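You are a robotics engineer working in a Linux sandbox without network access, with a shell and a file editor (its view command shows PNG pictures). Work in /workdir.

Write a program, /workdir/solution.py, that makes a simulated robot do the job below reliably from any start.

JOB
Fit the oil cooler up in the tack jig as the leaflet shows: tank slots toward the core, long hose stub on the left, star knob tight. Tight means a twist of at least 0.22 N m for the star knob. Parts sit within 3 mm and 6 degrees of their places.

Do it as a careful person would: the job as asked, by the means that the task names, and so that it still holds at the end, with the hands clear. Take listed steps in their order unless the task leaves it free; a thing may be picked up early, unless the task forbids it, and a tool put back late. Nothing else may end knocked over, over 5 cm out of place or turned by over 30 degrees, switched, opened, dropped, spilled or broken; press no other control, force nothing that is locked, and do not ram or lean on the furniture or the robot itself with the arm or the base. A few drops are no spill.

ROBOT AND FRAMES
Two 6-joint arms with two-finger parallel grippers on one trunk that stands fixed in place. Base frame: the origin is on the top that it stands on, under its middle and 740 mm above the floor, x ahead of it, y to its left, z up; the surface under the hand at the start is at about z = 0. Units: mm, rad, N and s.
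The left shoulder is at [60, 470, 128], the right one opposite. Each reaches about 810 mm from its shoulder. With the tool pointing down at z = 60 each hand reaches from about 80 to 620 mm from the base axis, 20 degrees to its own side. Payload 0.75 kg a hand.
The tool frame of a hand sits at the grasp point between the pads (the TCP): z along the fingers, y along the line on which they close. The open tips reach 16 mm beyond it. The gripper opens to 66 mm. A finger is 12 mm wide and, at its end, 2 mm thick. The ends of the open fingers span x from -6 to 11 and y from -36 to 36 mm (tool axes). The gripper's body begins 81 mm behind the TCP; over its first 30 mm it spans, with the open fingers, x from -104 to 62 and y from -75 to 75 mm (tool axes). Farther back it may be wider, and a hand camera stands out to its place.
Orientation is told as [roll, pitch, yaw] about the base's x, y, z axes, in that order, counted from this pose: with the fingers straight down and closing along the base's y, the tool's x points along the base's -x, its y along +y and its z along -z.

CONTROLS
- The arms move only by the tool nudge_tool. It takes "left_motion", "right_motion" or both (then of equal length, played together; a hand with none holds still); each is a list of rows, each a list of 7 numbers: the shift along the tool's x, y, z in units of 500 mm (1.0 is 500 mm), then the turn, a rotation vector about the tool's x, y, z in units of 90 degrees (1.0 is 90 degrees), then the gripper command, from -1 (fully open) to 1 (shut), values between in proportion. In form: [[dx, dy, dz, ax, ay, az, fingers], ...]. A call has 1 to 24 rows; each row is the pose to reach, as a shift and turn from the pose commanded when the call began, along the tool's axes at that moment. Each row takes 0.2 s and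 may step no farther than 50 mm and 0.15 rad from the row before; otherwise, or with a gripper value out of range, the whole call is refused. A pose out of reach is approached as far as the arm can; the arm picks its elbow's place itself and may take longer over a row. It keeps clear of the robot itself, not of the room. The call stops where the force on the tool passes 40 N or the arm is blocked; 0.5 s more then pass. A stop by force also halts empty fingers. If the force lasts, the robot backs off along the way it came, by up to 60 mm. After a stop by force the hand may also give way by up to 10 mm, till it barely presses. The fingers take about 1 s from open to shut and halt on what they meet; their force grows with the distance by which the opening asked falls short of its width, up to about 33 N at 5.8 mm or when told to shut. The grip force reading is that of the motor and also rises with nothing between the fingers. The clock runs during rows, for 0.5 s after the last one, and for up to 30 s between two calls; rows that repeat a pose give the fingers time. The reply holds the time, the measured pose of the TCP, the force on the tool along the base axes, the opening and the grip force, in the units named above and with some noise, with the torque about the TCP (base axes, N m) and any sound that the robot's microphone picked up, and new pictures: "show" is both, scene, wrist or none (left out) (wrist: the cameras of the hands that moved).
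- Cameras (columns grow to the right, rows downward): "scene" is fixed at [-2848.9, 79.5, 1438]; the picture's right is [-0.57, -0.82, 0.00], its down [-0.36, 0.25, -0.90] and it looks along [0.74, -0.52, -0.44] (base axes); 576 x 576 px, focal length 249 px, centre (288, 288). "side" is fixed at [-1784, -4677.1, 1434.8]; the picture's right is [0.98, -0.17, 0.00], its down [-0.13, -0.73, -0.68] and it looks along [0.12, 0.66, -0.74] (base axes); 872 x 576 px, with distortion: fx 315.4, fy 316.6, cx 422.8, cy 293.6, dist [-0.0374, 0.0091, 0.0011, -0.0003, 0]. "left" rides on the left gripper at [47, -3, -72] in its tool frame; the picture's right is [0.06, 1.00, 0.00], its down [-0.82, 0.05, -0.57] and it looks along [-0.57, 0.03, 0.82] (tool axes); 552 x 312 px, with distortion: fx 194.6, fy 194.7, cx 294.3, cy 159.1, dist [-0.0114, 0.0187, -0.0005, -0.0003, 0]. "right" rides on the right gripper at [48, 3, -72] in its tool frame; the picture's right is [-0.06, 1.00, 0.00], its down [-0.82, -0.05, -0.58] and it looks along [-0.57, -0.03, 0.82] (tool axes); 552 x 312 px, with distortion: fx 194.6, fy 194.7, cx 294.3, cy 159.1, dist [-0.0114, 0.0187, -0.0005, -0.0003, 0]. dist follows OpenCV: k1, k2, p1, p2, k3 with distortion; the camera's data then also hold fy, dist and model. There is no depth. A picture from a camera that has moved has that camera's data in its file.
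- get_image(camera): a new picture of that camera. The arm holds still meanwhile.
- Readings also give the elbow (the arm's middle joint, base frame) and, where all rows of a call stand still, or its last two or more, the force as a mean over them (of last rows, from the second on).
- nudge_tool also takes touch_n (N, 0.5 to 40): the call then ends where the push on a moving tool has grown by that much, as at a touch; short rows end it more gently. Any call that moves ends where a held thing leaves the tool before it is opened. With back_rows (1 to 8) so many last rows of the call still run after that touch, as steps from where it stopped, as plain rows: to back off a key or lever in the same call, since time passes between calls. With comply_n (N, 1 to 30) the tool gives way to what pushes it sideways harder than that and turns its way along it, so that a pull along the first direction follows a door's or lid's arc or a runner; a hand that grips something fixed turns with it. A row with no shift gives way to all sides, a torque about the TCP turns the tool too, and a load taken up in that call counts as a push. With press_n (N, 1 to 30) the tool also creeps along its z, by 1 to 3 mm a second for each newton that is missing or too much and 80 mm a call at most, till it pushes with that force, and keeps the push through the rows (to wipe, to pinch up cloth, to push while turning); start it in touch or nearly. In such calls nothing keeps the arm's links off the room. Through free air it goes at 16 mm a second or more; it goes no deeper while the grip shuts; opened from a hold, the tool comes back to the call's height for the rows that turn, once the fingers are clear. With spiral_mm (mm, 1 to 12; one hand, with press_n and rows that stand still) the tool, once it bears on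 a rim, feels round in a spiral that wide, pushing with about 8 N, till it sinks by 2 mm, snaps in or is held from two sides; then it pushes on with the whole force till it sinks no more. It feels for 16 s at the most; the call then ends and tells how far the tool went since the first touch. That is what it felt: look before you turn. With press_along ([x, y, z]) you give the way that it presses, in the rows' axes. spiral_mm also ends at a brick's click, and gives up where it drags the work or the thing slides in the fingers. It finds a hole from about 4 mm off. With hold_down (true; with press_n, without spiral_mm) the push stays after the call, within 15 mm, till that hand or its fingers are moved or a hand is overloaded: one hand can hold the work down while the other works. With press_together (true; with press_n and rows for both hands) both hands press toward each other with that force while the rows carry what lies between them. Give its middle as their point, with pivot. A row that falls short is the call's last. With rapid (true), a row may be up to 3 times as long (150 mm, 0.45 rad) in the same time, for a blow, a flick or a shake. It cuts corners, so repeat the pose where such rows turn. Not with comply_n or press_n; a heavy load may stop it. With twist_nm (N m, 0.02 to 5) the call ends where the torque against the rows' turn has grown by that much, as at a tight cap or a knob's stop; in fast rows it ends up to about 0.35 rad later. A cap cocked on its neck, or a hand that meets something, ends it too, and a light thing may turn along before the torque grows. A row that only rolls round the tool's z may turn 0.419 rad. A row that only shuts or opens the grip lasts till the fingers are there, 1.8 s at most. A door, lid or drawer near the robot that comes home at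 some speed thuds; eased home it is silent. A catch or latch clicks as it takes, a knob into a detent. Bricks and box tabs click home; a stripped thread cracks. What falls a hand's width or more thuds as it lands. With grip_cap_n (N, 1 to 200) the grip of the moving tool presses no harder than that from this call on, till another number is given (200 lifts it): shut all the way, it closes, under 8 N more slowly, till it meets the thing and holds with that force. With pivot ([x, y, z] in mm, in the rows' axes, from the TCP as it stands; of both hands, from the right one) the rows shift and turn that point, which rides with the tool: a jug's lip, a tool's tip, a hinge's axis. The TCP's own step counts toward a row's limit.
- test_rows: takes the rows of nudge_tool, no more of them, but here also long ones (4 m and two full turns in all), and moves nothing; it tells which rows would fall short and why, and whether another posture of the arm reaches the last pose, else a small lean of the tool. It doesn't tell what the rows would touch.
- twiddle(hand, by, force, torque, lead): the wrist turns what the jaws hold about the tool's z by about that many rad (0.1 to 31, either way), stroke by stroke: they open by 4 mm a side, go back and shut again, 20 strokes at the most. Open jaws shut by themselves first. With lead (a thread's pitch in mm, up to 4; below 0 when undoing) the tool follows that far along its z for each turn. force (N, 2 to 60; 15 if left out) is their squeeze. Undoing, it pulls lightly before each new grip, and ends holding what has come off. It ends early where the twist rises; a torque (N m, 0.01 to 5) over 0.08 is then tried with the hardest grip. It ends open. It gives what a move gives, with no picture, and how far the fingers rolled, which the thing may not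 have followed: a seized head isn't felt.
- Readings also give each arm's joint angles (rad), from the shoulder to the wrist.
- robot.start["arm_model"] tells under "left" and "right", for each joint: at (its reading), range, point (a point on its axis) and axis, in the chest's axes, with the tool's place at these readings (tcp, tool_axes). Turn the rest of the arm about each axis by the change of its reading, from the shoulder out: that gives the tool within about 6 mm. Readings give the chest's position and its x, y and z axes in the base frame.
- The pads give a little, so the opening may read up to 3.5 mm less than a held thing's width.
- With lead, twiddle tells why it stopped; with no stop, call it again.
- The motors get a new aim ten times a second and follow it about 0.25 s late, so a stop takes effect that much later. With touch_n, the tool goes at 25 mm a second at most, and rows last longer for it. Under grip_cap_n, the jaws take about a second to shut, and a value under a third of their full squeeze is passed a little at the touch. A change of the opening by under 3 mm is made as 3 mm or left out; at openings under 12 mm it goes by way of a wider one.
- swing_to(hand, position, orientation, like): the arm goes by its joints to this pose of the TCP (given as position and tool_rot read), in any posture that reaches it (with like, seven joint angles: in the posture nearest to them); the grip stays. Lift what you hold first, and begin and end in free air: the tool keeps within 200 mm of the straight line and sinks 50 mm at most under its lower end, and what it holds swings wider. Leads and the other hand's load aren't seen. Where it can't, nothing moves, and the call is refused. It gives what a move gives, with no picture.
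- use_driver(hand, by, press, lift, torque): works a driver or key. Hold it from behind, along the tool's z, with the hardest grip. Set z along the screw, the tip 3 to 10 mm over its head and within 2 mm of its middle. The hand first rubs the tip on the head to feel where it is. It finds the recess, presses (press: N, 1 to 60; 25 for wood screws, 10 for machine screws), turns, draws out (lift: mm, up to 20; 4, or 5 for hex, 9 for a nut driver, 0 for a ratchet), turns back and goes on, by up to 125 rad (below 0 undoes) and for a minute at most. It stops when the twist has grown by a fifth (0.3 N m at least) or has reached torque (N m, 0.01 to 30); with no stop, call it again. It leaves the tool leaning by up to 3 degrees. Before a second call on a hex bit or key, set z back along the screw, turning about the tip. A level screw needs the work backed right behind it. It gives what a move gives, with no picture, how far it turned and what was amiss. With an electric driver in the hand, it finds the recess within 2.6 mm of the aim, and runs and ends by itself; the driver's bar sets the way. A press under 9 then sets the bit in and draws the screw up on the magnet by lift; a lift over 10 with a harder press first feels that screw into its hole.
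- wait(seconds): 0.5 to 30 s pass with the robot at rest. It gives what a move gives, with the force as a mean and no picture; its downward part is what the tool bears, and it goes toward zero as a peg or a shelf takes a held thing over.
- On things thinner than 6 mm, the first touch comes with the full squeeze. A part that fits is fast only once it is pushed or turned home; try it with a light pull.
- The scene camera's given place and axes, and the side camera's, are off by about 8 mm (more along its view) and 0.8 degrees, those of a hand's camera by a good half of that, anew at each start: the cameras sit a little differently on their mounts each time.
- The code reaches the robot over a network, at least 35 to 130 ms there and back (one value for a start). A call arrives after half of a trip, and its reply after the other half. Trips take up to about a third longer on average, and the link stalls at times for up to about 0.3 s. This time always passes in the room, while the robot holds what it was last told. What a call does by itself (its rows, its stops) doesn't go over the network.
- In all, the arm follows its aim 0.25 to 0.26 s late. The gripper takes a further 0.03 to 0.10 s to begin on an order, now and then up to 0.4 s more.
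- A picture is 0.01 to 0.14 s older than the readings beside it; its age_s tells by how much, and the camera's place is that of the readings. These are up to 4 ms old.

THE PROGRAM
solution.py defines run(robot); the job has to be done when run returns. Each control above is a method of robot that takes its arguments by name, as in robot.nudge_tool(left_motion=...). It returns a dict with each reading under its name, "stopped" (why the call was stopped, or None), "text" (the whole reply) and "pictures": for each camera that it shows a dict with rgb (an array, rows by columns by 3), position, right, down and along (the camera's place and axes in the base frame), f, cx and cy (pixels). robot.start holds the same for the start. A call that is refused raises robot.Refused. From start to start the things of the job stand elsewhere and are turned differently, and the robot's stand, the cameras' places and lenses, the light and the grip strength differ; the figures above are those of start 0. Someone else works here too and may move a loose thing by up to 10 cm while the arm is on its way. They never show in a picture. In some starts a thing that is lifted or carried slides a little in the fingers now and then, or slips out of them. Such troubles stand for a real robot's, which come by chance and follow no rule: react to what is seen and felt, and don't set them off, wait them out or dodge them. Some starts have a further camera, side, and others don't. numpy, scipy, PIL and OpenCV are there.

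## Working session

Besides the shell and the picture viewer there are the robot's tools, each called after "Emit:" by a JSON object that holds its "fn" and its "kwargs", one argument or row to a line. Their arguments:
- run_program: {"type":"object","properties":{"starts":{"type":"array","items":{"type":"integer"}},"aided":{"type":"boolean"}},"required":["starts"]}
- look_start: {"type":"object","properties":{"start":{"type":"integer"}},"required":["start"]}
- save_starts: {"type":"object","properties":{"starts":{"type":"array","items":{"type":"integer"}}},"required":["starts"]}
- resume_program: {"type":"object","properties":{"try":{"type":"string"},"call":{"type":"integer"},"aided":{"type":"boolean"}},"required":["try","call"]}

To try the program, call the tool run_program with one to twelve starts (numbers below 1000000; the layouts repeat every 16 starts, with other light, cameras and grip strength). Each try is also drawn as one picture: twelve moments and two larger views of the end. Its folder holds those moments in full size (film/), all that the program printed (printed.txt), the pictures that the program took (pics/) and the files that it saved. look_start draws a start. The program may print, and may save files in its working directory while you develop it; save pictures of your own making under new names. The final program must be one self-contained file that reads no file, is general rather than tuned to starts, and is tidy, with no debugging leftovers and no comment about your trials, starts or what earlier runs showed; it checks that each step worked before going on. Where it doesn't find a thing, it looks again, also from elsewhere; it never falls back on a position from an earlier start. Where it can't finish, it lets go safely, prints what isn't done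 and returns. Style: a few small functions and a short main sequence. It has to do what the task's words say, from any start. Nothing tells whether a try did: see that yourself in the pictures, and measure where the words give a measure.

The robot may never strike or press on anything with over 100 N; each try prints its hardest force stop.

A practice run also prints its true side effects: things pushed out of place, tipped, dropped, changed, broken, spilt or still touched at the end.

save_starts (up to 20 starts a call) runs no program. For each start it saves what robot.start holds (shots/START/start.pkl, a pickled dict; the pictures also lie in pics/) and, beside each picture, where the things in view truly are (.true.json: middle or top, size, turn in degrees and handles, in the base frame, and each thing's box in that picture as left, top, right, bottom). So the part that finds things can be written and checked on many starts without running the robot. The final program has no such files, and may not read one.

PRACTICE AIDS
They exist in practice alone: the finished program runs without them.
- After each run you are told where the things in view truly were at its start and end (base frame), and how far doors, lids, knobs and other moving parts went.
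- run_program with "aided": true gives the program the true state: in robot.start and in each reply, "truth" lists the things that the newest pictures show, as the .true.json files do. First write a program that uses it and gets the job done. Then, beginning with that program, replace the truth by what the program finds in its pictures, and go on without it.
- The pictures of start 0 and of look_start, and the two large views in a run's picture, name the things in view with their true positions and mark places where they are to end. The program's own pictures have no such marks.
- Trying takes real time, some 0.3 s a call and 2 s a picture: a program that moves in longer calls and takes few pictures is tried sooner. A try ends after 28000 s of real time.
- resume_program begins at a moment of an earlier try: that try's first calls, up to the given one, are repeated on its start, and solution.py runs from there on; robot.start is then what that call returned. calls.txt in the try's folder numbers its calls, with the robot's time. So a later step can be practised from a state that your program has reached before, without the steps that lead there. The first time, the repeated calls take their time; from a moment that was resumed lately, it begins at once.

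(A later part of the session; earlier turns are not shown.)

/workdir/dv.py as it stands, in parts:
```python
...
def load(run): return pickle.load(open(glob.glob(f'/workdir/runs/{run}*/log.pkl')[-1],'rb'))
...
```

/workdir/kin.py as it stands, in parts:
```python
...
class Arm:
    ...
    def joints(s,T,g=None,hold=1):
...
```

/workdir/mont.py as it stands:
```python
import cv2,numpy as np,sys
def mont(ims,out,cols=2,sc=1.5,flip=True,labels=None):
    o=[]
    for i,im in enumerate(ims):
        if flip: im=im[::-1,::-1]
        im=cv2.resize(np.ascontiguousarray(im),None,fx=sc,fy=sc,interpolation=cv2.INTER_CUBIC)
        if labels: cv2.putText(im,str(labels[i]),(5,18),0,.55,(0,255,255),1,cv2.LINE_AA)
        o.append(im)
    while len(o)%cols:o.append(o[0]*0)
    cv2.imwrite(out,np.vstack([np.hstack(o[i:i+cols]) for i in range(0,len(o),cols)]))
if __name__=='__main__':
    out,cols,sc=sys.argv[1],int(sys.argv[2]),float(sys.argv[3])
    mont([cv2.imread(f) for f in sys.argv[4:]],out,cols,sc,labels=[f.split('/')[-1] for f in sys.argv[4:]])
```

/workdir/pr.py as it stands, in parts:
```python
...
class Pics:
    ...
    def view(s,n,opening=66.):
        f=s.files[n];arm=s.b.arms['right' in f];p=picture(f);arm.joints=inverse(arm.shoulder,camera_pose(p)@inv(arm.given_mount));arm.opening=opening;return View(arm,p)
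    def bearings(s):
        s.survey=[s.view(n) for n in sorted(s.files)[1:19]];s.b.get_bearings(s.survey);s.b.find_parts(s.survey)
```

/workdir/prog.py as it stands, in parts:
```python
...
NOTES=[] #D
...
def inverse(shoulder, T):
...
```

```bash
cd /workdir && cat src/e_plan.py src/g_main.py
```

```text
# ---------------------------------------------------------------- choosing the hand and the grip

# spin: a turn that leaves the part alike.  grip: the tool's pose on the part.  goal: where the part is set down.
Plan = namedtuple("Plan", "cost arm part spin grip goal")
PLAY = 14.0         # by how much the fingers open wider than the part
RELAY = 40          # the cost of setting a part down and taking it again
TILTS = 0, -15, 15, -28, 28, -40, 40, -52, 52       # degrees


def grip_pose(kind, side=0.0, tilt=0.0, along=0.0):
    """The tool's pose in the part's frame.  With no side turn, the camera is toward the part's x."""
    return (shift(kind.grip[0] + along, 0, kind.grip[1] + abs(tilt) / 15) @ turn(2, np.pi + side)
            @ turn(1, np.radians(tilt)) @ DOWN @ shift(-PAD, 0, -TIP))


def lift_for(kind):
    """How far above its grip the hand has its fingertips well clear of the part."""
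    return kind.levels[-1] - kind.grip[1] + 20


def strain(arm, T):
    """How awkward a pose is for the arm: stretched, wound up, tilted or tried before.  It cannot cross the trunk."""
    q = arm.solve(T)
    if not arm.reaches(T) or (arm.sign * q[0] < -1.43 and norm(T[:2, 3] - arm.shoulder[:2]) > 420):
        return np.inf
    again = sum(norm(T[:3, 3] - P[:3, 3]) < 15 and norm(T[:3, :3] - P[:3, :3]) < 0.2 for P in arm.tried)
    return 30 * max(1.1 - q[2], 0) + abs(q[5]) + np.degrees(np.arccos(min(-T[2, 2], 1))) / 2 + 10 * again ** 2


def cramp(arm, T, rise, opening, obstacles):
    """How cramped the hand is while it comes down to T, by the obstacles and by the arm's own foot."""
    poses, points = [shift(z=z) @ T for z in np.linspace(0, rise, 3)], apply(T, hand_points(opening))
    if not all(map(arm.reaches, poses)) or points[:, 2].min() < -1:
        return np.inf
    gap = min(obstacles.gap(points + (0, 0, z)) for z in np.linspace(0, rise, 3))
    inroad = max(145 - norm(points - (*arm.shoulder[:2], 10), axis=1).min(), 0)
    return 30 / gap + 1.5 * inroad if gap > 2 else np.inf


def pick_cost(arm, kind, T, obstacles):
    return strain(arm, T) + cramp(arm, T, lift_for(kind), kind.width + PLAY + 3, obstacles)


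def cheapest_first(options):
    return sorted((option for option in options if option[0] < np.inf), key=lambda option: option[0])


def seat_grips(bench, kind, seat):
    """The hands and grips with which a part of this kind can be set on the seat, each with its cost."""
    tilts, places = (0,) if kind is KNOB else (0, -12, 12), (24, -24) if kind is CORE else (0,)
    grips, obstacles = [grip_pose(kind, 0, *choice) for choice in product(tilts, places)], bench.things()

    def cost(arm, T):
        return 2 * (strain(arm, T) + cramp(arm, T, kind.depth + 20, kind.width + 6, obstacles))

    return cheapest_first((cost(arm, seat @ grip), arm, grip) for arm, grip in product(bench.arms, grips))


def direct_plans(part, seat, grips, obstacles):
    for (cost, arm, grip), k in product(grips, range(part.kind.turns)):
        spin = turn(2, 2 * np.pi * k / part.kind.turns)
        cost += pick_cost(arm, part.kind, part.pose @ spin @ grip, obstacles) + apart(part.pose, seat) / 30
        yield Plan(cost, arm, part, spin, grip, seat)


def free_spot(bench, kind, hands, near, obstacles, rest=np.eye(4)):
    """The handiest pose beside the jig in which each of the arms, with its grip, can hold a part; or None."""
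    spots = [bench.jig @ shift(x, y) @ turn(2, k * np.pi / 4) @ rest
             for x, y, k in product((-130, -95, 140, 175, 210), np.arange(-240, 241, 40), range(8))]
    costs = [sum(strain(arm, T @ grip) for arm, grip in hands) + apart(T, near) / 30 for T in spots]
    for _, T in cheapest_first(zip(costs, spots)):
        if obstacles.gap(apply(T, kind.shape.edges[:, :3])) > 25 and all(
                cramp(arm, T @ grip, 120, kind.width + PLAY, obstacles) < 2 for arm, grip in hands):
            return T
    return None


def relay_plans(bench, part, seat, seat_grip):
    """The way to set the part down on a free spot from which it can be taken straight to the seat."""
    kind, obstacles = part.kind, bench.things(part)
    sides = max(kind.turns, 2 if kind in (CORE, STRAP, *FALLEN) else 4)
    grips = [grip_pose(kind, 2 * np.pi * k / sides, tilt) for k in range(sides) for tilt in TILTS]
    picks = [(pick_cost(arm, kind, part.pose @ grip, obstacles), arm, grip) for arm, grip in product(bench.arms, grips)]
    for cost, arm, grip in cheapest_first(picks):
        T = free_spot(bench, kind, [(arm, grip), seat_grip[1:]], seat, obstacles)
        if T is not None:
            return [Plan(cost + seat_grip[0] + RELAY, arm, part, np.eye(4), grip, T)]
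    return []


def righting_plans(bench, part):
    """The moves that turn a fallen part toward upright.  If that is too awkward where it lies, it is moved first."""
    kind, obstacles, rest, plans = part.kind, bench.things(part), turn(1, -part.kind.righting), []
    rest = shift(z=-apply(rest, kind.shape.edges[:, :3])[:, 2].min()) @ rest
    for arm, grip in product(bench.arms, (grip_pose(kind, np.pi, 44), grip_pose(kind, 0, -46))):
        goal = free_spot(bench, kind, [(arm, grip)], part.pose, obstacles, rest)
        plans += [] if goal is None else direct_plans(part, goal, [(0, arm, grip)], obstacles)
    for plan in sorted(plans, key=lambda plan: (plan.cost, norm(plan.arm.shoulder - part.pose[:3, 3]))):
        moves = [] if plan.cost < 2 * RELAY else relay_plans(bench, part, part.pose, (0, plan.arm, plan.grip))
        if moves or plan.cost < np.inf:
            return moves + [plan]
    return []


def choose(bench, parts, seat):
    """The cheapest way to bring one of these parts to the seat, or else to a spot on the way; or None."""
    grips = seat_grips(bench, parts[0].kind, seat)
    parts = [part for part in parts if part.on_jig] or parts
    plans = cheapest_first(plan for part in parts for plan in direct_plans(part, seat, grips, bench.things(part)))
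    if grips and all(plan.cost > grips[0][0] + RELAY for plan in plans):
        plans += [plan for part in parts for plan in relay_plans(bench, part, seat, grips[0])]
    return min(plans, key=lambda plan: plan.cost, default=None)


# ---------------------------------------------------------------- the job

ATTEMPTS = 16


def clear_hands(bench):
    """Sets down what a hand still holds and lifts the open hands away."""
    for arm in bench.arms:
        if arm.cornered:
            arm.back_off()
        if arm.load:
            T = free_spot(bench, arm.load.kind, [(arm, inv(arm.load.pose))], arm.tool, bench.things())
            if T is None:
                raise Trouble("there is no room for the " + arm.load.kind.name)
            put_down(bench, arm, T)
        if arm.grip == 0:
            arm.set_grip(arm.opening + 9)
        park(bench, arm)
        arm.swing(arm.joints + arm.trim)        # after a move that fell short, the command is not known


def look_round(bench, variation):
    """Finds the jig and the loose parts.  After a trouble, it doubts the next part and any that has moved."""
    views = [view for arm in bench.arms for view in bench.survey(arm, variation)]
    if bench.jig is None:
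        bench.get_bearings(views)
        bench.find_parts(views)
        bench.bare = cover(views, bench.things()) < 0.6
    else:
        trusted = [part for part in bench.loose if part.on_jig or part.kind not in bench.missing[:1]]
        bench.follow_jig(views)
        bench.find_parts(views)
        recheck(bench, views, [part for part in bench.loose if not any(map(part.matches, trusted))])


def ready_parts(bench, kind):
    """The loose parts of this kind.  They have to stand upright, and a tank's slots have to be seen first."""
    parts = sorted((part for part in bench.loose if part.kind.name == kind.name), key=lambda part: part.kind is kind)
    if not parts:
        raise Trouble("the %s is not found" % kind.name)
    if bench.setbacks % 6 == 5:
        shove(bench, parts[0])
        raise Trouble("the %s could not be taken where it lay" % kind.name)
    if parts[0].kind is not kind:
        stand_up(bench, parts[0])
        raise Trouble("the %s had fallen over" % kind.name)
    for tank in [part for part in parts if not part.sure]:
        read_slots(bench, tank)
    return parts


def fetch(bench, kind):
    """Takes a part of this kind, by way of a free spot if need be.  Returns the arm that holds it."""
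    seat, parts = bench.seat(), ready_parts(bench, kind)
    for _ in range(3):
        plan = choose(bench, parts, seat)
        if not plan:
            shove(bench, parts[0])
            raise Trouble("there was no room to take the " + kind.name)
        note('PLAN',kind.name,plan.arm.side,plan.cost,'tilt %.0f'%np.degrees(np.arcsin(-plan.grip[2,0])),plan.goal[:3,3]) #D
        take(bench, plan)
        if plan.goal is seat:
            return plan.arm
        put_down(bench, plan.arm, plan.goal)
    raise Trouble("no hand can bring the %s to the jig" % kind.name)


def fit_part(bench, kind):
    """Fits a part of this kind in the next seat and checks that it stays there."""
    arm = fetch(bench, kind)
    part = arm.load
    part.pose = insert(bench, arm)
    let_go(arm, kind)
    seat = bench.seat() #D
    seen = inspect(bench, arm, part)
    note('FINAL',kind.name,'q',part.q,dg(offset(seat,part.pose)),misfit(kind,seat,part.pose),true_pose(part.pose)) #D
    if not seen or misfit(kind, bench.seat(), part.pose) > 3.5:
        bench.loose += [part] * seen
        raise Trouble("the %s has not stayed in its seat" % kind.name)
    bench.fitted, bench.setbacks = bench.fitted + [part], 0


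def tighten(bench):
    """Screws the star knob down and checks that it bears on the strap."""
    knob, grip = bench.fitted[-1], grip_pose(KNOB)
    arm = min(bench.arms, key=lambda arm: norm(arm.shoulder - knob.pose[:3, 3]))
    alike = [shift(z=knob.pose[2, 3]) @ level(knob.pose) @ turn(2, k * np.pi / 3) for k in range(6)]
    knob.pose = min(alike, key=lambda T: abs(arm.solve(T @ grip)[5] + 2.2))
    close_on(bench, arm, knob, grip)
    screw_down(arm, knob, grip)
    let_go(arm, KNOB)
    seen = inspect(bench, arm, knob)
    note('FINAL','tight q',knob.q,dg(offset(bench.seat(-1)@shift(z=-THREAD),knob.pose)),true_pose(knob.pose)) #D
    if not seen or knob.pose[2, 3] > bench.seat(-1)[2, 3] - THREAD / 2:
        raise Trouble("the star knob is not down on the strap")


def run(robot):
    bench, tight = Bench(robot), False
    for attempt in range(ATTEMPTS + 1):
        try:
            clear_hands(bench)
            if tight or attempt == ATTEMPTS:
                break
            look_round(bench, attempt)
            for kind in bench.missing:
                fit_part(bench, kind)
            tighten(bench)
            tight = True
        except (Trouble, robot.Refused) as trouble:
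            print("Trouble: %s." % trouble)
            bench.setbacks += 1
            note('TROUBLE',trouble) #D
    undone = ["fitting a " + kind.name for kind in bench.missing] + ["tightening the star knob"]
    print("The oil cooler is fitted up and the star knob is tight." if tight else "Not done: %s." % ", ".join(undone))
```

```bash
cd /workdir && cat src/f_actions.py; cat t32.py; cat pr.py
```

```text
# ---------------------------------------------------------------- taking and setting down

HOVER = 5.0


def find(view, kind, expected, spread, others):
    """A part's fit near the expected pose.  A round part keeps the turn that it had."""
    fit = locate([view], kind.shape, expected, spread, others)
    return fit._replace(pose=fit.pose @ turn(2, -offset(expected, fit.pose)[5] * (kind.turns > 6)))


def park(bench, arm):
    home = outlook(arm, *SURVEY[-1])
    if arm.elbow < 0.3:
        arm.swing(arm.solve(home) + arm.trim)       # an arm that is stretched out straight may bend the wrong way
    if apart(arm.tool, home) > 40 or arm.above(home) < -40:
        arm.go([*arm.route(home, bench.things()), arm.solve(home) + arm.trim])


def travel(bench, arm, T):
    park(bench, bench.arms[arm is bench.arms[0]])
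    arm.settle(T, arm.route(T, bench.things()))
    note('  route',arm.last_route) #D


def spot(bench, view, part):
    """Checks that a part lies where it was seen, and corrects its pose."""
    spread = 4, 4, 0.6 if part.kind.righting else 2, 0.008, 0.008, 0.008 + 5 / norm(part.kind.shape.corners[0, :2])
    fit = find(view, part.kind, part.pose, spread, bench.things(part))
    note('spot',part.kind.name,view.arm.side,'q',fit.quality,round(fit.seen),'moved',dg(offset(part.pose,fit.pose)),'at',fit.pose[:3,3],true_pose(fit.pose)) #D
    shown(view,(part.kind.shape,fit.pose,bench.things(part))) #D
    if fit.quality < 0.24 or apart(fit.pose, part.pose) > 10:
        raise Trouble("the %s is not where it was seen" % part.kind.name)
    part.pose = fit.pose


def stripes(view, T, x, bottom):
    """How strongly a tank's wall at x shows the slots' stripes, from this height up."""
    y, z = np.meshgrid(np.arange(-9, 10, 3.0), np.arange(bottom, 62, 1.5))
    profile = np.log(view.sample(view.pixels(apply(T, np.dstack([np.full_like(y, x), y, z])))).mean((1, 2)) + 10)
    profile -= np.polyval(np.polyfit(z[:, 0], profile, 2), z[:, 0])
    return abs(np.mean(np.exp(2j * np.pi * z[:, 0] / 12) * profile))


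def read_slots(bench, tank):
    """Looks at a tank's near wall and into it at its far wall, and turns its model so that the slots are at -x."""
    options, obstacles = [], bench.things()
    for arm, spin in product(bench.arms, (np.eye(4), turn(2, np.pi))):
        wanted = level(tank.pose) @ spin @ shift(55, 0, 130) @ turn(2, np.pi) @ DOWN
        T = arm.raised(wanted, 130)
        options.append((strain(arm, T) + cramp(arm, T, 10, FULL_OPENING, obstacles) + apart(T, wanted), arm, spin, T))
    if not cheapest_first(options):
        raise Trouble("no hand can look at the tank")
    _, arm, spin, T = cheapest_first(options)[0]
    tank.pose, arm.grip = tank.pose @ spin, FULL_OPENING
    travel(bench, arm, T)
    view = arm.look()
    spot(bench, view, tank)
    near, far = stripes(view, tank.pose, 18.3, 14), stripes(view, tank.pose, -15.3, 38)
    tank.pose, tank.sure = tank.pose @ turn(2, np.pi * (near > far)), True
    note('SLOTS',near,far,'yaw',np.degrees(heading(tank.pose)),true_pose(tank.pose)) #D


def look_closely(bench, place, height):
    """Pictures of a place on the table from three sides, as low as there is room above this height."""
    arm, views, obstacles = min(bench.arms, key=lambda arm: norm(arm.shoulder - place[:3, 3])), [], bench.things()
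    x, y, _ = place[:3, 3] - arm.shoulder
    for yaw in np.arctan2(y, x) + np.array([-1.9, 0, 1.9]):
        for z in height + np.array([55, 95, 135]):
            T, arm.grip = arm.raised(place @ turn(2, yaw) @ shift(-30) @ DOWN, z), FULL_OPENING
            if strain(arm, T) < np.inf and cramp(arm, T, 10, FULL_OPENING, obstacles) < 3:
                travel(bench, arm, T)
                views.append(arm.look())
                break
    return views


def recheck(bench, views, doubtful):
    """Looks closely at the doubtful parts and at whatever else is new on the table, since a part may have fallen."""
    kinds, guesses = bench.unfound(*doubtful), [(0, part.kind, part.pose) for part in doubtful]
    places = patches(bench.bare & (cover(views, bench.things(*doubtful)) > 0.7))
    note('strays',*[T[:2,3] for T in places]) #D
    places += [shift(*part.pose[:2, 3]) for part in doubtful if all(apart(part.pose, T) > 20 for T in places)]
    for place in sorted(places, key=lambda T: apart(T, bench.last_taken))[:3 * len(kinds)]:
        close = look_closely(bench, place, max(30, *(kind.levels[-1] for kind in kinds)))
        note('  place',place[:2,3],len(close),true_pose(place)) #D
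        guesses += [guess for kind in kinds if close for guess in close_guesses(close, kind, place)]
    bench.loose = [part for part in bench.loose if part not in doubtful]
    bench.adopt(guesses)


def close_on(bench, arm, part, grip):
    """Looks at the part from above, comes down round it and closes the fingers on it."""
    kind, lift = part.kind, lift_for(part.kind)
    arm.grip, arm.tried = kind.width + PLAY, arm.tried + [part.pose @ grip]
    travel(bench, arm, shift(z=lift) @ part.pose @ grip)
    for _ in range(3):
        spot(bench, arm.look(), part)
        above = shift(z=lift) @ part.pose @ grip
        note('  err',dg(offset(above,arm.tool)),'trim',(arm.trim*1000).round()) #D
        if norm(offset(above, arm.tool)[:3]) < 2.5:
            break
        arm.settle(above)
    goal = part.pose @ grip
    arm.sink(above, lift, 4)
    if 1.5 < arm.above(goal) < 11:
        arm.sink(goal, arm.above(goal), 4)
    note('  down err',dg(offset(goal,arm.tool))) #D
    if arm.above(goal) > 4:
        raise Trouble("the fingers do not get down beside the " + kind.name)
    arm.set_grip(0)
    note('  width',arm.opening,kind.width,dg(offset(goal,arm.tool))) #D
    if not arm.holds(kind) or arm.above(goal) > 5:
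        raise Trouble("the fingers did not close round the " + kind.name)


def take(bench, plan):
    arm, part = plan.arm, plan.part
    part.pose = part.pose @ plan.spin
    close_on(bench, arm, part, plan.grip)
    bench.loose.remove(part)
    bench.last_taken = part.pose
    part.pose, part.grip, arm.load = inv(arm.tool) @ part.pose, plan.grip, part


def check_load(arm):
    """Takes a picture and finds in it how the part sits in the hand, where it can slide along the fingers' faces."""
    view, load = arm.look(), arm.load
    shape = load.kind.shape.at(inv(load.grip))
    expected = arm.tool @ motion(offset(inv(load.pose), load.grip) * (1, 0, 1, 0, 1, 0))
    fit, slid = refine([view], shape, expected, expected, IN_HAND), locate([view], shape, expected, SLID)
    note('  held q',fit.quality,slid.quality,round(fit.seen),dg(offset(expected,(slid if slid.quality>fit.quality+.04 else fit).pose)),'w',arm.opening) #D
    load.pose = inv(arm.tool) @ (slid if slid.quality > fit.quality + 0.04 else fit).pose @ inv(load.grip)
    return view


def observe(bench, arm):
    """The held part's true pose, from a picture of it and of the jig."""
    view = check_load(arm)
    scene = sight(view, bench.work(), CAMERA, arm.cargo)
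    NOTES[-1]+=' scene q %.2f %d %s'%(scene.quality,scene.seen,dg(offset(arm.tool,scene.pose@inv(arm.mount)))) #D
    shown(view,(arm.load.kind.shape,arm.tool@arm.load.pose),(bench.work(),view.camera@inv(scene.pose),arm.load.shape.at(arm.tool))) #D
    est(bench,arm.load.kind,scene.pose@inv(arm.mount)@arm.load.pose) #D
    if scene.quality < 0.28:
        raise Trouble("the jig is not where it was seen")
    return scene.pose @ inv(arm.mount) @ arm.load.pose


def let_go(arm, kind):
    arm.load = None
    arm.set_grip(kind.width + 9)
    arm.rise(10, 20, *[lift_for(kind) + 5] * 3)


def put_down(bench, arm, T):
    part, above = arm.load, shift(z=12) @ T
    arm.tried.append(T @ inv(part.pose))
    travel(bench, arm, shift(z=12) @ above @ inv(part.pose))
    check_load(arm)
    arm.settle(above @ inv(part.pose))
    arm.sink(above @ inv(part.pose), 15, 3.2)
    part.pose = shift(*(arm.tool @ part.pose - T)[:2, 3]) @ T
    bench.loose.append(part)
    let_go(arm, part.kind)


def shove(bench, part):
    """Pushes a low part toward more room with the shut fingertips: from one of its sides, or a lid from its hole."""
    if not part.kind.righting and part.pose[2, 3] + part.kind.levels[-1] > 30:
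        return
    hole, obstacles, options = part.kind.name == LID.name, bench.things(part), []
    kind = part.kind._replace(grip=(0, part.kind.grip[1] if hole else 2.5))
    away = max(circle(0, 0, 0, 30), key=lambda step: obstacles.gap(part.shape.edges[:, :3] + step))
    for arm, side, flip, tilt in product(bench.arms, range(4), (-1, 1), TILTS[:5]):
        reach = 0 if hole else kind.shape.corners[-1, side % 2] + 8 + 0.4 * kind.levels[-1]
        start = reach * (level(part.pose) @ turn(2, side * np.pi / 2))[:3, 0]
        T = part.pose @ grip_pose(kind, (side + flip) * np.pi / 2, tilt)
        path = [shift(*step) @ T for step in np.linspace(start, away, 12)]
        if start @ away <= 8 * reach:
            options.append((sum(strain(arm, P) + cramp(arm, P, 40, 0, obstacles) for P in path[::3]), arm, path))
    for _, arm, path in cheapest_first(options)[:1]:
        arm.grip, above = 0, shift(z=40) @ path[0]
        note('DRAG',arm.side,away,path[0][:3,3],path[0][:3,2]) #D
        travel(bench, arm, above)
        arm.look()
        arm.settle(above)
        arm.look()
        arm.sink(above, 41, 4)
        note('  down err',dg(offset(path[0],arm.tool))) #D
        arm.go([arm.solve(P) + arm.trim for P in path])
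        arm.rise(10, 40)


def stand_up(bench, part):
    """Turns a fallen part toward upright.  A tank's foot is the end that lies nearer to where it was taken before."""
    if part.kind.name == TANK.name and (inv(part.pose) @ bench.last_taken)[0, 3] > 0:
        part.pose = part.pose @ turn(2, np.pi)
    plans = righting_plans(bench, part)
    if not plans:
        shove(bench, part)
    for plan in plans:
        note('PLAN stand',part.kind.name,round(np.degrees(part.kind.righting)),plan.arm.side,plan.cost,'tilt %.0f'%np.degrees(np.arcsin(-plan.grip[2,0])),plan.goal[:3,3]) #D
        take(bench, plan)
        put_down(bench, plan.arm, plan.goal)


def align(bench, arm, target):
    """Moves the held part to the target, looking after each move.  Returns the hand's pose for that."""
    for moves in range(6):
        seen = observe(bench, arm)
        error, T = offset(target, seen), arm.tool @ arm.load.pose @ inv(seen) @ target @ inv(arm.load.pose)
        if moves: note('align',arm.load.kind.name,dg(error),'trim',(arm.trim*1000).round()) #D
        if moves == 5 or (norm(error[:2]) < 0.9 and abs(error[2]) < 2.5 and norm(error[3:]) < 0.025):
            return T
        arm.settle(T)


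def misfit(kind, seat, T):
    """How far a part at T is out of its seat: beside it, or above it with the highest corner of its foot."""
    return max(apart(seat, T), apply(inv(seat) @ T, kind.shape.corners * (1, 1, 0))[:, 2].max())


def inspect(bench, arm, part):
    """Corrects the pose of a part in the jig that lies under the hand.  Returns whether it is seen there."""
    view = arm.look()
    view.camera = sight(view, bench.work(part), CAMERA, part.shape + arm.cargo).pose
    fit = find(view, part.kind, part.pose, IN_SEAT, bench.work(part) + arm.cargo)
    shown(view,(part.kind.shape,fit.pose,bench.work(part)+arm.cargo),(bench.work(part),np.eye(4),part.kind.shape.at(fit.pose)+arm.cargo)) #D
    if arm.load: note('  below',part.kind.name,fit.quality,round(fit.seen),dg(offset(part.pose,fit.pose))) #D
    part.pose = fit.pose
    part.q = fit.quality #D
    return fit.quality > 0.16


def insert(bench, arm):
    """Sets the held part into the next seat and returns its pose there."""
    kind = arm.load.kind
    height, miss = kind.depth + HOVER, np.zeros(2)
    for _ in range(3):
        travel(bench, arm, bench.seat() @ shift(16 * (kind is TANK), 0, height + 15) @ inv(arm.load.pose))
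        if kind in STACKED:
            inspect(bench, arm, bench.fitted[-2])
        seat = bench.seat()
        arm.sink(align(bench, arm, seat @ shift(*-miss, height)), height + 3.5, 2.6)
        seen = observe(bench, arm)
        note('SEATED',kind.name,dg(offset(seat,seen)),misfit(kind,seat,seen),true_pose(seen)) #D
        if misfit(kind, seat, seen) > 2.2 and kind not in STACKED:
            arm.feel_in()
            seen = observe(bench, arm)
            note('FELT',kind.name,dg(offset(seat,seen)),misfit(kind,seat,seen),true_pose(seen)) #D
        if misfit(kind, seat, seen) < 3:
            return seen
        miss = (miss + 0.6 * offset(seat, seen)[:2]).clip(-1, 1)
        arm.rise(*np.linspace(0, height + 10, 6))
    raise Trouble("the %s does not go into its seat" % kind.name)


# ---------------------------------------------------------------- the star knob

TIGHT = 0.45                    # as the wrist reads it, with its own friction


def stroke(arm, course):
    """Rolls the hand along the course, and on in small steps once the twist rises.  Returns whether it is tight."""
    if arm.play([course(2.6)], 1.6, twist_nm=0.15):
        for _ in range(20):
            arm.play([course(inverse(arm.shoulder, arm.aim)[5] + 0.04)] * 2)
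            note('   tighten',arm.joints[5],arm.twist) #D
            if arm.twist > TIGHT or arm.joints[5] > 2.9:
                break
    return arm.twist > TIGHT


def screw_down(arm, knob, grip):
    """Turns the knob, which the fingers hold on the stud, stroke by stroke till it is tight."""
    start, turned = knob.pose, -arm.joints[5]

    def course(roll):
        drop = min(PITCH * (turned + roll) / (2 * np.pi) + 1.5, THREAD)
        return np.r_[(arm.solve(shift(z=-drop) @ start @ grip) + arm.trim)[:5], roll]

    for _ in range(12):
        tight, roll = stroke(arm, course), arm.joints[5]
        angle = turned + roll
        knob.pose = shift(z=-min(PITCH * angle / (2 * np.pi), THREAD)) @ start @ turn(2, -angle)
        note('turned',angle,'twist',arm.twist,'w',arm.opening,arm.tool[:3,3],true_pose(arm.tool)) #D
        if not arm.holds(KNOB):
            raise Trouble("the fingers have slipped off the star knob")
        if tight:
            return
        arm.set_grip(KNOB.width + PLAY + 4)
        back = np.pi / 3 * ((roll + 2.7) // (np.pi / 3))
        turned += back
        arm.play([course(roll - back)], 2.5)
        arm.set_grip(0)
    raise Trouble("the star knob does not get tight")
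from dv import *
import re,os
out=[]
for d in sorted(glob.glob('runs/0[234]*')):
    if int(d[5:8])<23 or not os.path.exists(d+'/log.pkl'): continue
    N=open(d+'/notes.txt').read().split('\n');L=None
    for i,l in enumerate(N):
        m=re.match(r'#(\d+)   down err \[(.*)\]',l)
        if not m or ' err [' not in N[i-1] or 'spot' not in N[i-2]: continue
        L=L or pickle.load(open(d+'/log.pkl','rb'))
        n=int(m[1]);h=int(N[i-1].split()[0][1:]);name=re.match(r'#\d+ spot (.*) (left|right)',N[i-2]);side=name[2];sh=np.array([60,470*(1 if side=='left' else -1),128.])
        def P(k):
            o=L[k][2];return pose(o[side+'_position'],Rotation.from_euler('xyz',o[side+'_tool_rot']).as_matrix())@DOWN
        hov=np.array(re.search(r'err \[(.*?)\]',N[i-1])[1].split(),float);bot=np.array(m[2].split(),float)
        w=re.match(r'#(\d+)   width (\S+) (\S+) \[(.*)\]',N[i+1])
        out.append(dict(run=d[5:],n=n,name=name[1],side=side,hov=hov,bot=bot,P=[P(k) for k in [h-1,*range(h+1,n+1)]],sh=sh,w=w and (float(w[2]),float(w[3]),np.array(w[4].split(),float)),rows=[np.array(L[k][1][side+'_motion']) for k in range(h+1,n+1)]))
pickle.dump(out,open('tmp/down.pkl','wb'));print(len(out))
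# replay from the pics folder of a final run
from dv import *
import prog,os,re
prog.true_pose=lambda T:''
def picture(f):
    p=json.load(open(f[:-4]+'.json'));p['rgb']=cv2.imread(f)[...,::-1].copy();return p
class Pics:
    def __init__(s,run):
        s.dir=glob.glob('/workdir/runs/%s'%run)[0];s.files={int(os.path.basename(f)[:3]):f for f in sorted(glob.glob(s.dir+'/pics/*_[lr]*.png'))}
        st=int(re.search(r'start(\d+)',run)[1]);f='/workdir/shots/%d/start.pkl'%st
        s.start=pickle.load(open(f,'rb'));s.Refused=Exception;s.b=Bench(s)
    def view(s,n,opening=66.):
        f=s.files[n];arm=s.b.arms['right' in f];p=picture(f);arm.joints=inverse(arm.shoulder,camera_pose(p)@inv(arm.given_mount));arm.opening=opening;return View(arm,p)
    def bearings(s):
        s.survey=[s.view(n) for n in sorted(s.files)[1:19]];s.b.get_bearings(s.survey);s.b.find_parts(s.survey)
```

```bash
cd /workdir && export OMP_NUM_THREADS=1 OPENBLAS_NUM_THREADS=1 && cat > t33.py <<'E'
from dv import *
D=pickle.load(open('tmp/down.pkl','rb'))
rows=[]
for d in D:
    q=inverse(d['sh'],d['P'][-1]);q0=inverse(d['sh'],d['P'][0])
    tilt=np.degrees(np.arccos(-d['P'][-1][2,2]))
    R=d['P'][-1][:3,:3]
    b=R@d['bot'][:3];h=R@d['hov'][:3]
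    rows.append((q[2],q0[2],tilt,b[2],np.hypot(*b[:2]),d['bot'][0],d['bot'][1],h[2],len(d['P'])-1,d['name'],d['run'],d['n'],d['w'] and d['w'][0]-d['w'][1]))
A=np.array([r[:9] for r in rows])
for lo,hi in [(0,.6),(.6,.75),(.75,.9),(.9,1.1),(1.1,1.4),(1.4,1.8),(1.8,2.2),(2.2,4)]:
    m=(A[:,0]>=lo)&(A[:,0]<hi)
    if m.sum(): print(lo,hi,m.sum(),'z mean %.1f sd %.1f  min %.1f max %.1f'%(A[m,3].mean(),A[m,3].std(),A[m,3].min(),A[m,3].max()),' xy mean %.1f max %.1f'%(A[m,4].mean(),A[m,4].max()),' |y| max %.1f'%abs(A[m,6]).max())
print()
for nm in sorted(set(r[9] for r in rows)):
    m=np.array([r[9]==nm for r in rows]);print(nm,m.sum(),np.percentile(A[m,3],[0,2,10,50,90,98,100]).round(1))
print()
for r in sorted(rows,key=lambda r:-abs(r[3]))[:25]: print(np.round(r[:9],2),r[9:])
print()
for r in rows:
    if r[12] is not None and not -7<r[12]<4: print(np.round(r[:9],2),r[9:])
E
python3 t33.py
```

```text
0 0.6 1 z mean 1.5 sd 0.0  min 1.5 max 1.5  xy mean 3.9 max 3.9  |y| max 0.8
0.6 0.75 10 z mean 0.2 sd 3.9  min -4.2 max 11.2  xy mean 1.5 max 3.2  |y| max 2.4
0.75 0.9 15 z mean 0.1 sd 0.8  min -1.3 max 1.4  xy mean 1.5 max 3.3  |y| max 3.3
0.9 1.1 93 z mean -0.2 sd 1.1  min -2.7 max 2.3  xy mean 1.4 max 3.1  |y| max 2.2
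1.1 1.4 135 z mean -0.0 sd 1.0  min -3.7 max 3.8  xy mean 1.3 max 3.1  |y| max 2.9
1.4 1.8 129 z mean 0.2 sd 0.9  min -1.6 max 4.8  xy mean 1.2 max 3.1  |y| max 3.1
1.8 2.2 175 z mean 0.1 sd 0.6  min -1.5 max 1.7  xy mean 1.2 max 3.4  |y| max 3.4
2.2 4 144 z mean 0.2 sd 0.7  min -1.6 max 1.4  xy mean 1.1 max 2.6  |y| max 2.6

core 54 [-3.4 -1.2 -0.7  0.2  1.   1.2  1.3]
fallen tank 1 [-0.9 -0.9 -0.9 -0.9 -0.9 -0.9 -0.9]
foot plate 111 [-2.7 -1.9 -0.8  0.2  1.1  1.4  1.5]
lid 114 [-4.2 -2.1 -1.1  0.2  1.   1.5 11.2]
long hose stub 58 [-1.5 -1.2 -0.6  0.1  1.2  1.4  1.7]
short boss 58 [-1.5 -1.4 -0.8  0.1  1.   1.2  1.2]
star knob 148 [-3.7 -2.1 -1.2  0.1  1.2  3.8  4.8]
strap 63 [-2.1 -1.9 -1.   0.   1.   1.4  1.5]
tank 95 [-1.6 -1.6 -0.6  0.1  0.9  1.3  1.3]

[ 0.63  0.58 11.13 11.15  1.04  2.9   0.6  -3.52  3.  ] ('lid', '029_start56', 201, None)
[ 1.42  1.4  44.92  4.81  0.57  3.8  -0.    0.07  4.  ] ('star knob', '038_start20', 619, None)
[ 1.42  1.4  44.81  4.74  0.7   3.6   0.6   1.27  4.  ] ('star knob', '038_start20', 675, None)
[ 0.63  0.54 11.73 -4.22  1.85 -2.2  -1.1  -0.49  3.  ] ('lid', '029_start56', 246, -0.7999999999999972)
[ 1.38  1.35 44.35  3.82  0.49  2.7   0.5   1.48  4.  ] ('star knob', '038_start20', 559, -0.5)
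[ 1.38  1.34 44.4   3.81  1.15  3.4  -0.5   2.26  4.  ] ('star knob', '038_start20', 729, -0.5)
[ 1.24  1.12  0.96 -3.69  0.76 -0.5   0.5  -0.63  2.  ] ('star knob', '029_start59', 383, -1.5)
[ 1.15  1.05  2.5  -3.44  0.84  0.7   0.7   2.71  4.  ] ('core', '023_start37', 97, None)
[ 0.93  0.87  0.63 -2.68  1.7   0.5  -1.6   1.88  3.  ] ('foot plate', '033_start103', 70, -1.3999999999999986)
[ 1.44  1.49 43.61  2.63  1.5   1.1   1.3  -0.43  4.  ] ('star knob', '042_start43', 630, -0.3999999999999986)
[ 1.12  1.1   1.78 -2.57  1.14 -0.8   0.7   0.72  3.  ] ('lid', '033_start100', 167, -0.7999999999999972)
[ 1.25  1.12  1.3  -2.5   1.35 -0.8  -1.1   0.15  2.  ] ('star knob', '023_start47', 381, None)
[ 0.92  0.88  0.49 -2.39  1.32  1.3   0.2   1.7   3.  ] ('foot plate', '029_start55', 68, -1.1000000000000014)
[ 0.99  0.95 42.53  2.32  0.93  0.9  -0.4   1.79  4.  ] ('star knob', '037_start44', 251, -0.7999999999999972)
[ 1.02  0.99  1.94 -2.18  2.63  2.2   1.4   0.19  3.  ] ('lid', '031_start55', 127, -0.7000000000000028)
[ 1.01  0.91  0.8  -2.16  3.07  2.2  -2.1  -1.81  3.  ] ('star knob', '024_start19', 334, -3.200000000000003)
[ 1.01  0.94  1.21 -2.13  2.38  1.7   1.7   0.39  2.  ] ('star knob', '033_start108', 290, -1.5)
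[ 0.97  0.93 29.   -2.08  0.5   1.4   0.2  -0.75  3.  ] ('strap', '042_start43', 521, -0.10000000000000142)
[ 0.93  0.88  2.18 -2.05  1.23  0.1   1.3   0.77  2.  ] ('strap', '023_start37', 365, None)
[ 1.31  1.29 39.07 -2.02  1.48 -1.9  -1.2   1.98  3.  ] ('lid', '036_start24', 55, -0.7000000000000028)
[ 1.26  1.16  2.1  -1.96  1.74 -0.8  -1.5   1.59  2.  ] ('star knob', '033_start103', 323, -1.6000000000000014)
[ 1.09  1.05 29.01 -1.95  0.62  0.4   0.2   2.11  2.  ] ('foot plate', '042_start57', 68, -1.0)
[ 1.22  1.18 14.45 -1.85  2.13  0.6   2.    0.18  3.  ] ('foot plate', '038_start30', 67, -1.1999999999999957)
[ 1.    0.94  1.9  -1.79  0.82  0.8  -0.    1.5   3.  ] ('star knob', '038_start20', 892, -1.5)
[ 0.7   0.61  1.16 -1.7   0.85  0.7   0.5  -1.2   3.  ] ('foot plate', '033_start108', 45, -1.1999999999999957)

[1.78 1.72 2.46 0.19 0.64 0.5  0.4  0.93 2.  ] ('core', '033_start106', 270, -40.0)
[ 1.78  1.72  2.64  1.02  0.83  0.8  -0.3  -0.18  2.  ] ('core', '033_start106', 360, -40.0)
[ 1.78  1.71  2.63 -0.2   0.73  0.7   0.2  -0.41  2.  ] ('core', '033_start106', 409, -40.0)
[ 1.89  1.85 12.24 -0.08  0.57  0.5  -0.2   0.23  3.  ] ('core', '033_start106', 500, -40.0)
[ 1.84  1.79 12.7   0.56  0.2  -0.3   0.1   0.28  3.  ] ('core', '033_start106', 551, -40.0)
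[ 1.39  1.35 11.54 -1.2   0.62  0.5   0.6  -0.14  3.  ] ('core', '033_start106', 602, -40.0)
[ 1.45  1.39 12.39  0.87  0.7  -0.5   0.1  -0.7   2.  ] ('core', '033_start106', 650, -40.0)
[ 2.26  2.3  34.85  0.15  0.66 -0.1   0.6  -0.69  4.  ] ('long hose stub', '041_start25', 394, 4.899999999999999)
```

```bash
cd /workdir && cat runs/043_start122/printed.txt; sed -n 215,330p runs/043_start122/calls.txt | cut -c1-200; cat dv.py
```

```text
Trouble: there is no free way for the left arm.
Trouble: there is no free way for the left arm.
Trouble: there is no free way for the left arm.
Trouble: the strap has left the hand.
The oil cooler is fitted up and the star knob is tight.
215 398.3 s nudge_tool
216 404.1 s nudge_tool
217 408.5 s nudge_tool
218 408.6 s get_image
219 409.2 s get_image
220 412.2 s nudge_tool
221 412.3 s get_image
222 414.8 s nudge_tool
223 416.6 s nudge_tool
224 416.7 s get_image
225 418.2 s nudge_tool
226 420.0 s nudge_tool
227 421.6 s nudge_tool
228 421.7 s get_image
229 428.7 s nudge_tool
230 429.5 s swing_to
231 430.3 s swing_to
232 432.3 s nudge_tool
233 432.3 s get_image
234 434.5 s nudge_tool
235 434.6 s get_image
236 437.0 s nudge_tool
237 437.1 s get_image
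238 438.9 s nudge_tool
239 438.9 s get_image
240 440.4 s nudge_tool
241 440.4 s get_image
242 442.8 s nudge_tool
243 442.9 s get_image
244 444.7 s nudge_tool
245 444.8 s get_image
246 447.1 s nudge_tool
247 447.2 s get_image
248 448.8 s nudge_tool
249 448.9 s get_image
250 450.9 s nudge_tool
251 451.1 s get_image
252 453.3 s nudge_tool
253 453.3 s get_image
254 455.7 s nudge_tool
255 455.8 s get_image
256 457.6 s nudge_tool
257 457.7 s get_image
258 459.1 s nudge_tool
259 459.2 s get_image
260 461.6 s nudge_tool
261 461.6 s get_image
262 463.5 s nudge_tool
263 463.5 s get_image
264 465.9 s nudge_tool
265 466.0 s get_image
266 467.6 s nudge_tool
267 467.7 s get_image
268 485.7 s nudge_tool
269 485.8 s get_image
270 491.8 s nudge_tool
271 492.6 s nudge_tool
272 492.6 s get_image
273 500.9 s nudge_tool
274 501.7 s swing_to
275 502.5 s swing_to
276 505.5 s nudge_tool
277 505.6 s get_image
278 507.8 s nudge_tool
279 507.8 s get_image
280 510.2 s nudge_tool
281 510.3 s get_image
282 512.1 s nudge_tool
283 512.2 s get_image
284 513.6 s nudge_tool
285 513.6 s get_image
286 516.1 s nudge_tool
287 516.2 s get_image
288 518.0 s nudge_tool
289 518.1 s get_image
290 520.5 s nudge_tool
291 520.6 s get_image
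292 523.0 s nudge_tool
293 523.0 s get_image
294 526.0 s nudge_tool
295 526.1 s get_image
296 528.3 s nudge_tool
297 528.4 s get_image
298 530.7 s nudge_tool
299 530.8 s get_image
300 532.6 s nudge_tool
301 532.7 s get_image
302 534.1 s nudge_tool
303 534.2 s get_image
304 536.6 s nudge_tool
305 536.6 s get_image
306 538.4 s nudge_tool
307 538.5 s get_image
308 540.9 s nudge_tool
309 541.0 s get_image
310 543.4 s nudge_tool
311 543.4 s get_image
312 560.4 s nudge_tool
313 560.5 s get_image
314 566.1 s nudge_tool
315 566.9 s nudge_tool
316 567.0 s get_image
317 574.0 s nudge_tool
318 574.8 s swing_to
319 575.6 s swing_to
320 577.8 s nudge_tool
321 577.8 s get_image
322 580.0 s nudge_tool
323 580.1 s get_image
324 582.5 s nudge_tool
325 582.5 s get_image
326 584.3 s nudge_tool
327 584.4 s get_image
328 585.8 s nudge_tool
329 585.8 s get_image
330 588.2 s nudge_tool
import sys;sys.path.insert(0,'/workdir')
from prog import *
import pickle,time,json,glob
from mont import mont
np.set_printoptions(suppress=True,linewidth=200,precision=2)
class R:pass
def drawn(view,items,sc=2,box=None,mask=True):
    im=view.image.clip(0,255).astype(np.uint8)[...,::-1].copy()
    if mask: im[view.free==0]=im[view.free==0]//2+np.uint8([50,0,0])
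    im=cv2.resize(im,None,fx=sc,fy=sc,interpolation=cv2.INTER_CUBIC)
    for k,it in enumerate(items):
        _,uv,_,_=view.visible(it[0],it[1],it[2] if len(it)>2 else Shape())
        for u in (uv+.5)*sc-.5: cv2.circle(im,(int(u[0]*16),int(u[1]*16)),12,[(0,255,0),(255,0,255),(255,255,0),(0,255,255)][k%4],-1,cv2.LINE_8,4)
    if box is not None: im=im[int(box[2]*sc):int(box[3]*sc),int(box[0]*sc):int(box[1]*sc)]
    return im
NAMES={'small core':'core','hold-down strap':'strap','foot plate':'foot plate','slotted tank':'tank','tank lid':'lid','long hose stub':'hose stub','short threaded boss':'boss','star knob':'star knob'}
def things(s):
    D={}
    for ss in (s%16,):
      for f in glob.glob(f'/workdir/shots/{ss}/pics/*.true.json'):
        for t in json.load(open(f))['things']: D[(t['name'],*t['centre'])]=t
    return list(D.values())
def truth(s):
    return [(NAMES[t['name']],shift(*t['centre'][:2])@turn(2,np.radians(t['yaw']+90*(t['name']=='hold-down strap')))) for t in things(s) if t['name'] in NAMES]
def load(run): return pickle.load(open(glob.glob(f'/workdir/runs/{run}*/log.pkl')[-1],'rb'))
class Replay:
    def __init__(s,run): s.log=load(run);s.start=s.log[0][2];s.i=0;s.Refused=Exception
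    def __getattr__(s,n):
        def f(**k):
            s.i+=1
            if s.i>=len(s.log) or s.log[s.i][0]!=n: raise EOFError(s.i)
            return s.log[s.i][2]
        return f
def logged_truth(log):
    D={}
    for n,k,o in log:
        t=o.get('truth') or []
        for t in (t['things'] if isinstance(t,dict) else t):
            if t['name'] in NAMES: D[(t['name'],*t['centre'])]=t
    return [(NAMES[t['name']],shift(*t['centre'][:2])@turn(2,np.radians(t['yaw']+90*(t['name']=='hold-down strap')))) for t in D.values()]
```

```bash
cd /workdir && export OMP_NUM_THREADS=1 OPENBLAS_NUM_THREADS=1 && cat > t34.py <<'E'
from pr import *
p=Pics('043_start122');p.bearings();b=p.b
for l in NOTES: 
    if isinstance(l,str) and l.startswith('found'): print(l)
for n in sorted(p.files):
    if 215<n<400 :
        v=p.view(n);T=v.arm.tool;print(n,v.arm.side,T[:3,3].round(),T[:3,2].round(2),v.arm.joints.round(2))
pickle.dump((b.jig,[(x.kind.name,x.pose) for x in b.loose]),open('tmp/122.pkl','wb'))
E
python3 t34.py
```

```text
found lid 0 0.79 [342. 314.] 
found core 0 0.76 [460. 246.] 
found short boss 0 0.76 [ 286. -258.] 
found lid 0 0.74 [358.  20.] 
found strap 0 0.70 [460. -54.] 
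found tank 0 0.68 [220. 428.] 
found tank 0 0.68 [362. -74.] 
found foot plate 0 0.60 [350.  92.] 
found foot plate 0 0.56 [ 378. -202.] 
found long hose stub 0 0.52 [ 10. 158.] 
found star knob 0 0.51 [ 254. -174.] 
216 right [197.  -1. 124.] [-0.01 -0.02 -1.  ] [ 1.32  0.51  1.19 -0.06  1.43 -0.26]
220 left [341. 310.  46.] [-0. -0. -1.] [-0.52  0.08  2.13  0.03  0.96  1.17]
226 left [200. 195. 136.] [-0.01  0.02 -1.  ] [-1.1  -0.1   2.    0.03  1.28  0.52]
227 left [200. 195. 136.] [-0.01  0.02 -1.  ] [-1.1  -0.1   2.    0.03  1.28  0.52]
230 left [200. 193. 121.] [ 0. -0. -1.] [-1.11 -0.09  2.05  0.03  1.21  0.51]
232 left [201. 194. 121.] [-0.   -0.02 -1.  ] [-1.1  -0.1   2.06  0.02  1.2   0.53]
235 left [202. 193. 110.] [ 0.01 -0.04 -1.  ] [-1.09 -0.09  2.09  0.02  1.14  0.53]
239 left [201. 194. 134.] [-0.   -0.03 -1.  ] [-1.1  -0.12  2.03  0.02  1.23  0.53]
241 left [356.  17.  44.] [-0. -0. -1.] [-1.    0.75  1.04  0.03  1.38  1.37]
244 left [357.  17.  46.] [ 0.    0.01 -1.  ] [-1.    0.76  1.03  0.04  1.39  1.37]
251 left [199.   1. 134.] [ 0.01  0.   -1.  ] [-1.29  0.48  1.2   0.04  1.48 -2.81]
252 left [199.   1. 134.] [ 0.01  0.   -1.  ] [-1.29  0.48  1.2   0.04  1.48 -2.81]
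254 left [199.   0. 119.] [ 0.   -0.01 -1.  ] [-1.29  0.49  1.24  0.03  1.43 -2.81]
258 left [200.   0. 108.] [ 0.   -0.01 -1.  ] [-1.29  0.49  1.27  0.03  1.4  -2.81]
262 left [199.   1. 128.] [-0.01  0.01 -1.  ] [-1.29  0.49  1.21  0.03  1.48 -2.8 ]
267 left [114. 299. 283.] [-0.23  0.24 -0.94] [-1.14 -0.38  1.81 -0.09  2.05 -0.33]
269 left [173. 183. 283.] [ 0.01  0.33 -0.94] [-1.27  0.05  1.37  0.16  2.07  0.42]
272 left [284.  71. 234.] [ 0. -0. -1.] [-1.06  0.36  1.06  0.03  1.74 -0.24]
274 left [382. 182. 268.] [-0. -0. -1.] [-0.73  0.28  1.07  0.03  1.82 -0.07]
276 left [383. 263. 268.] [-0.12  0.12 -0.99] [-0.59  0.21  1.17  0.07  1.94  0.27]
278 left [429. 323. 274.] [-0.16 -0.02 -0.99] [-0.35  0.26  1.08 -0.05  1.97 -0.4 ]
280 left [355. 322. 270.] [-0.3  -0.16 -0.94] [-0.32  0.06  1.41 -0.23  1.93 -0.84]
282 left [363. 422. 283.] [-0.31  0.12 -0.94] [-0.2   0.06  1.36  0.1   2.08  0.25]
284 left [236. 433. 283.] [-0.32  0.07 -0.94] [-0.21 -0.36  1.8   0.03  2.07  0.04]
286 right [ 114. -300.  283.] [-0.23 -0.24 -0.94] [ 1.17 -0.38  1.8   0.06  1.99  0.37]
288 right [ 172. -183.  286.] [ 0.01 -0.33 -0.94] [ 1.31  0.06  1.35 -0.19  2.02 -0.37]
290 right [281. -72. 235.] [-0. -0. -1.] [ 1.1   0.36  1.05 -0.06  1.69  0.3 ]
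292 right [ 380. -183.  266.] [-0.01 -0.01 -1.  ] [ 0.76  0.29  1.06 -0.06  1.77  0.13]
294 right [ 380. -261.  269.] [-0.13 -0.12 -0.98] [ 0.63  0.23  1.15 -0.1   1.9  -0.21]
297 right [ 430. -321.  274.] [-0.17  0.01 -0.99] [0.38 0.27 1.06 0.01 1.92 0.46]
299 right [ 355. -318.  271.] [-0.3   0.16 -0.94] [0.36 0.06 1.39 0.21 1.88 0.9 ]
301 right [ 364. -420.  284.] [-0.31 -0.13 -0.94] [ 0.24  0.07  1.34 -0.13  2.03 -0.2 ]
303 right [ 236. -433.  285.] [-0.33 -0.07 -0.94] [ 0.24 -0.35  1.77 -0.06  2.02  0.  ]
305 left [  9. 192. 100.] [-0.   -0.01 -1.  ] [-1.76 -0.15  2.19  0.03  1.12  0.05]
309 left [-29. 158.  99.] [-0. -0. -1.] [-1.85 -0.02  2.04  0.03  1.14 -1.95]
314 left [100. 252. 281.] [-0.01  0.34 -0.94] [-1.43 -0.22  1.68  0.08  2.05  0.17]
316 left [145. 130. 281.] [ 0.23  0.25 -0.94] [-1.48  0.13  1.28  0.32  1.98  0.99]
318 left [252.   7. 231.] [-0.    0.01 -1.  ] [-1.18  0.59  0.7   0.03  1.89  0.37]
320 left [374. 113. 259.] [-0.02  0.02 -1.  ] [-0.85  0.5   0.75  0.03  1.94  0.53]
322 left [388. 195. 264.] [-0.02  0.18 -0.98] [-0.76  0.37  0.96  0.16  1.97  0.87]
324 left [447. 257. 271.] [-0.14  0.11 -0.98] [-0.52  0.5   0.73  0.06  2.12  0.2 ]
327 left [373. 262. 265.] [-0.34  0.08 -0.94] [-0.54  0.31  1.08 -0.09  2.12 -0.32]
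329 left [402. 371. 279.] [-0.16  0.31 -0.94] [-0.41  0.18  1.22  0.28  2.04  0.83]
331 left [237. 433. 283.] [-0.32  0.07 -0.94] [-0.21 -0.36  1.79  0.03  2.07  0.04]
333 right [  98. -253.  284.] [-0.01 -0.33 -0.94] [ 1.46 -0.23  1.66 -0.1   2.   -0.12]
335 right [ 147. -133.  284.] [ 0.23 -0.24 -0.94] [ 1.5   0.12  1.27 -0.34  1.92 -0.94]
337 right [250.  -8. 234.] [ 0.  0. -1.] [ 1.21  0.57  0.71 -0.06  1.81 -0.32]
339 right [ 375. -114.  262.] [-0.01 -0.01 -1.  ] [ 0.88  0.51  0.73 -0.06  1.88 -0.49]
341 right [ 388. -196.  268.] [-0.01 -0.17 -0.98] [ 0.78  0.37  0.94 -0.19  1.92 -0.82]
343 right [ 448. -257.  274.] [-0.13 -0.1  -0.99] [ 0.55  0.51  0.69 -0.09  2.07 -0.15]
345 right [ 372. -262.  269.] [-0.34 -0.08 -0.94] [0.57 0.31 1.05 0.06 2.07 0.37]
347 right [ 402. -372.  280.] [-0.15 -0.3  -0.94] [ 0.44  0.18  1.21 -0.31  1.97 -0.79]
349 right [ 237. -432.  283.] [-0.32 -0.07 -0.94] [ 0.25 -0.35  1.78 -0.07  2.01  0.01]
352 left [ 15. 187.  99.] [-0. -0. -1.] [-1.73 -0.13  2.17  0.03  1.13  0.03]
355 left [-19. 153.  99.] [-0.  0. -1.] [-1.82 -0.01  2.03  0.03  1.14 -1.95]
360 left [110. 287. 280.] [-0.18  0.29 -0.94] [-1.24 -0.33  1.78 -0.05  2.06 -0.2 ]
362 left [165. 168. 281.] [ 0.08  0.33 -0.94] [-1.34  0.08  1.34  0.21  2.06  0.58]
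364 left [274.  53. 232.] [-0.    0.01 -1.  ] [-1.1   0.42  0.98  0.03  1.78 -0.07]
366 left [382. 161. 264.] [-0.01  0.01 -1.  ] [-0.77  0.35  0.97  0.04  1.85  0.1 ]
368 left [385. 244. 266.] [-0.1   0.15 -0.98] [-0.64  0.27  1.1   0.1   1.97  0.43]
370 left [435. 306. 271.] [-0.18  0.03 -0.98] [-0.4   0.33  0.99 -0.01  2.02 -0.24]
373 left [362. 306. 266.] [-0.34 -0.1  -0.94] [-0.38  0.14  1.32 -0.2   1.99 -0.7 ]
375 left [379. 408. 275.] [-0.3   0.2  -0.93] [-0.27  0.12  1.31  0.16  2.08  0.42]
377 left [239. 433. 280.] [-0.33  0.07 -0.94] [-0.21 -0.35  1.8   0.04  2.06  0.04]
379 right [ 109. -288.  286.] [-0.17 -0.28 -0.94] [ 1.27 -0.33  1.76  0.02  2.01  0.25]
381 right [ 166. -171.  284.] [ 0.08 -0.33 -0.94] [ 1.36  0.07  1.33 -0.24  1.99 -0.53]
383 right [274. -53. 236.] [ 0.  0. -1.] [ 1.13  0.42  0.97 -0.07  1.71  0.12]
385 right [ 380. -163.  265.] [-0.01 -0.01 -1.  ] [ 0.8   0.35  0.98 -0.06  1.79 -0.05]
387 right [ 383. -245.  269.] [-0.1  -0.15 -0.98] [ 0.68  0.26  1.1  -0.13  1.91 -0.39]
389 right [ 434. -304.  275.] [-0.17 -0.02 -0.99] [ 0.43  0.33  0.97 -0.02  1.96  0.29]
391 right [ 360. -303.  270.] [-0.33  0.1  -0.94] [0.42 0.14 1.3  0.17 1.94 0.76]
393 right [ 376. -408.  280.] [-0.29 -0.19 -0.94] [ 0.3   0.11  1.3  -0.19  2.02 -0.37]
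395 right [ 235. -431.  284.] [-0.33 -0.07 -0.94] [ 0.25 -0.35  1.78 -0.06  2.02  0.01]
398 left [ 17. 187. 100.] [ 0.  0. -1.] [-1.73 -0.13  2.17  0.04  1.13  0.03]
```

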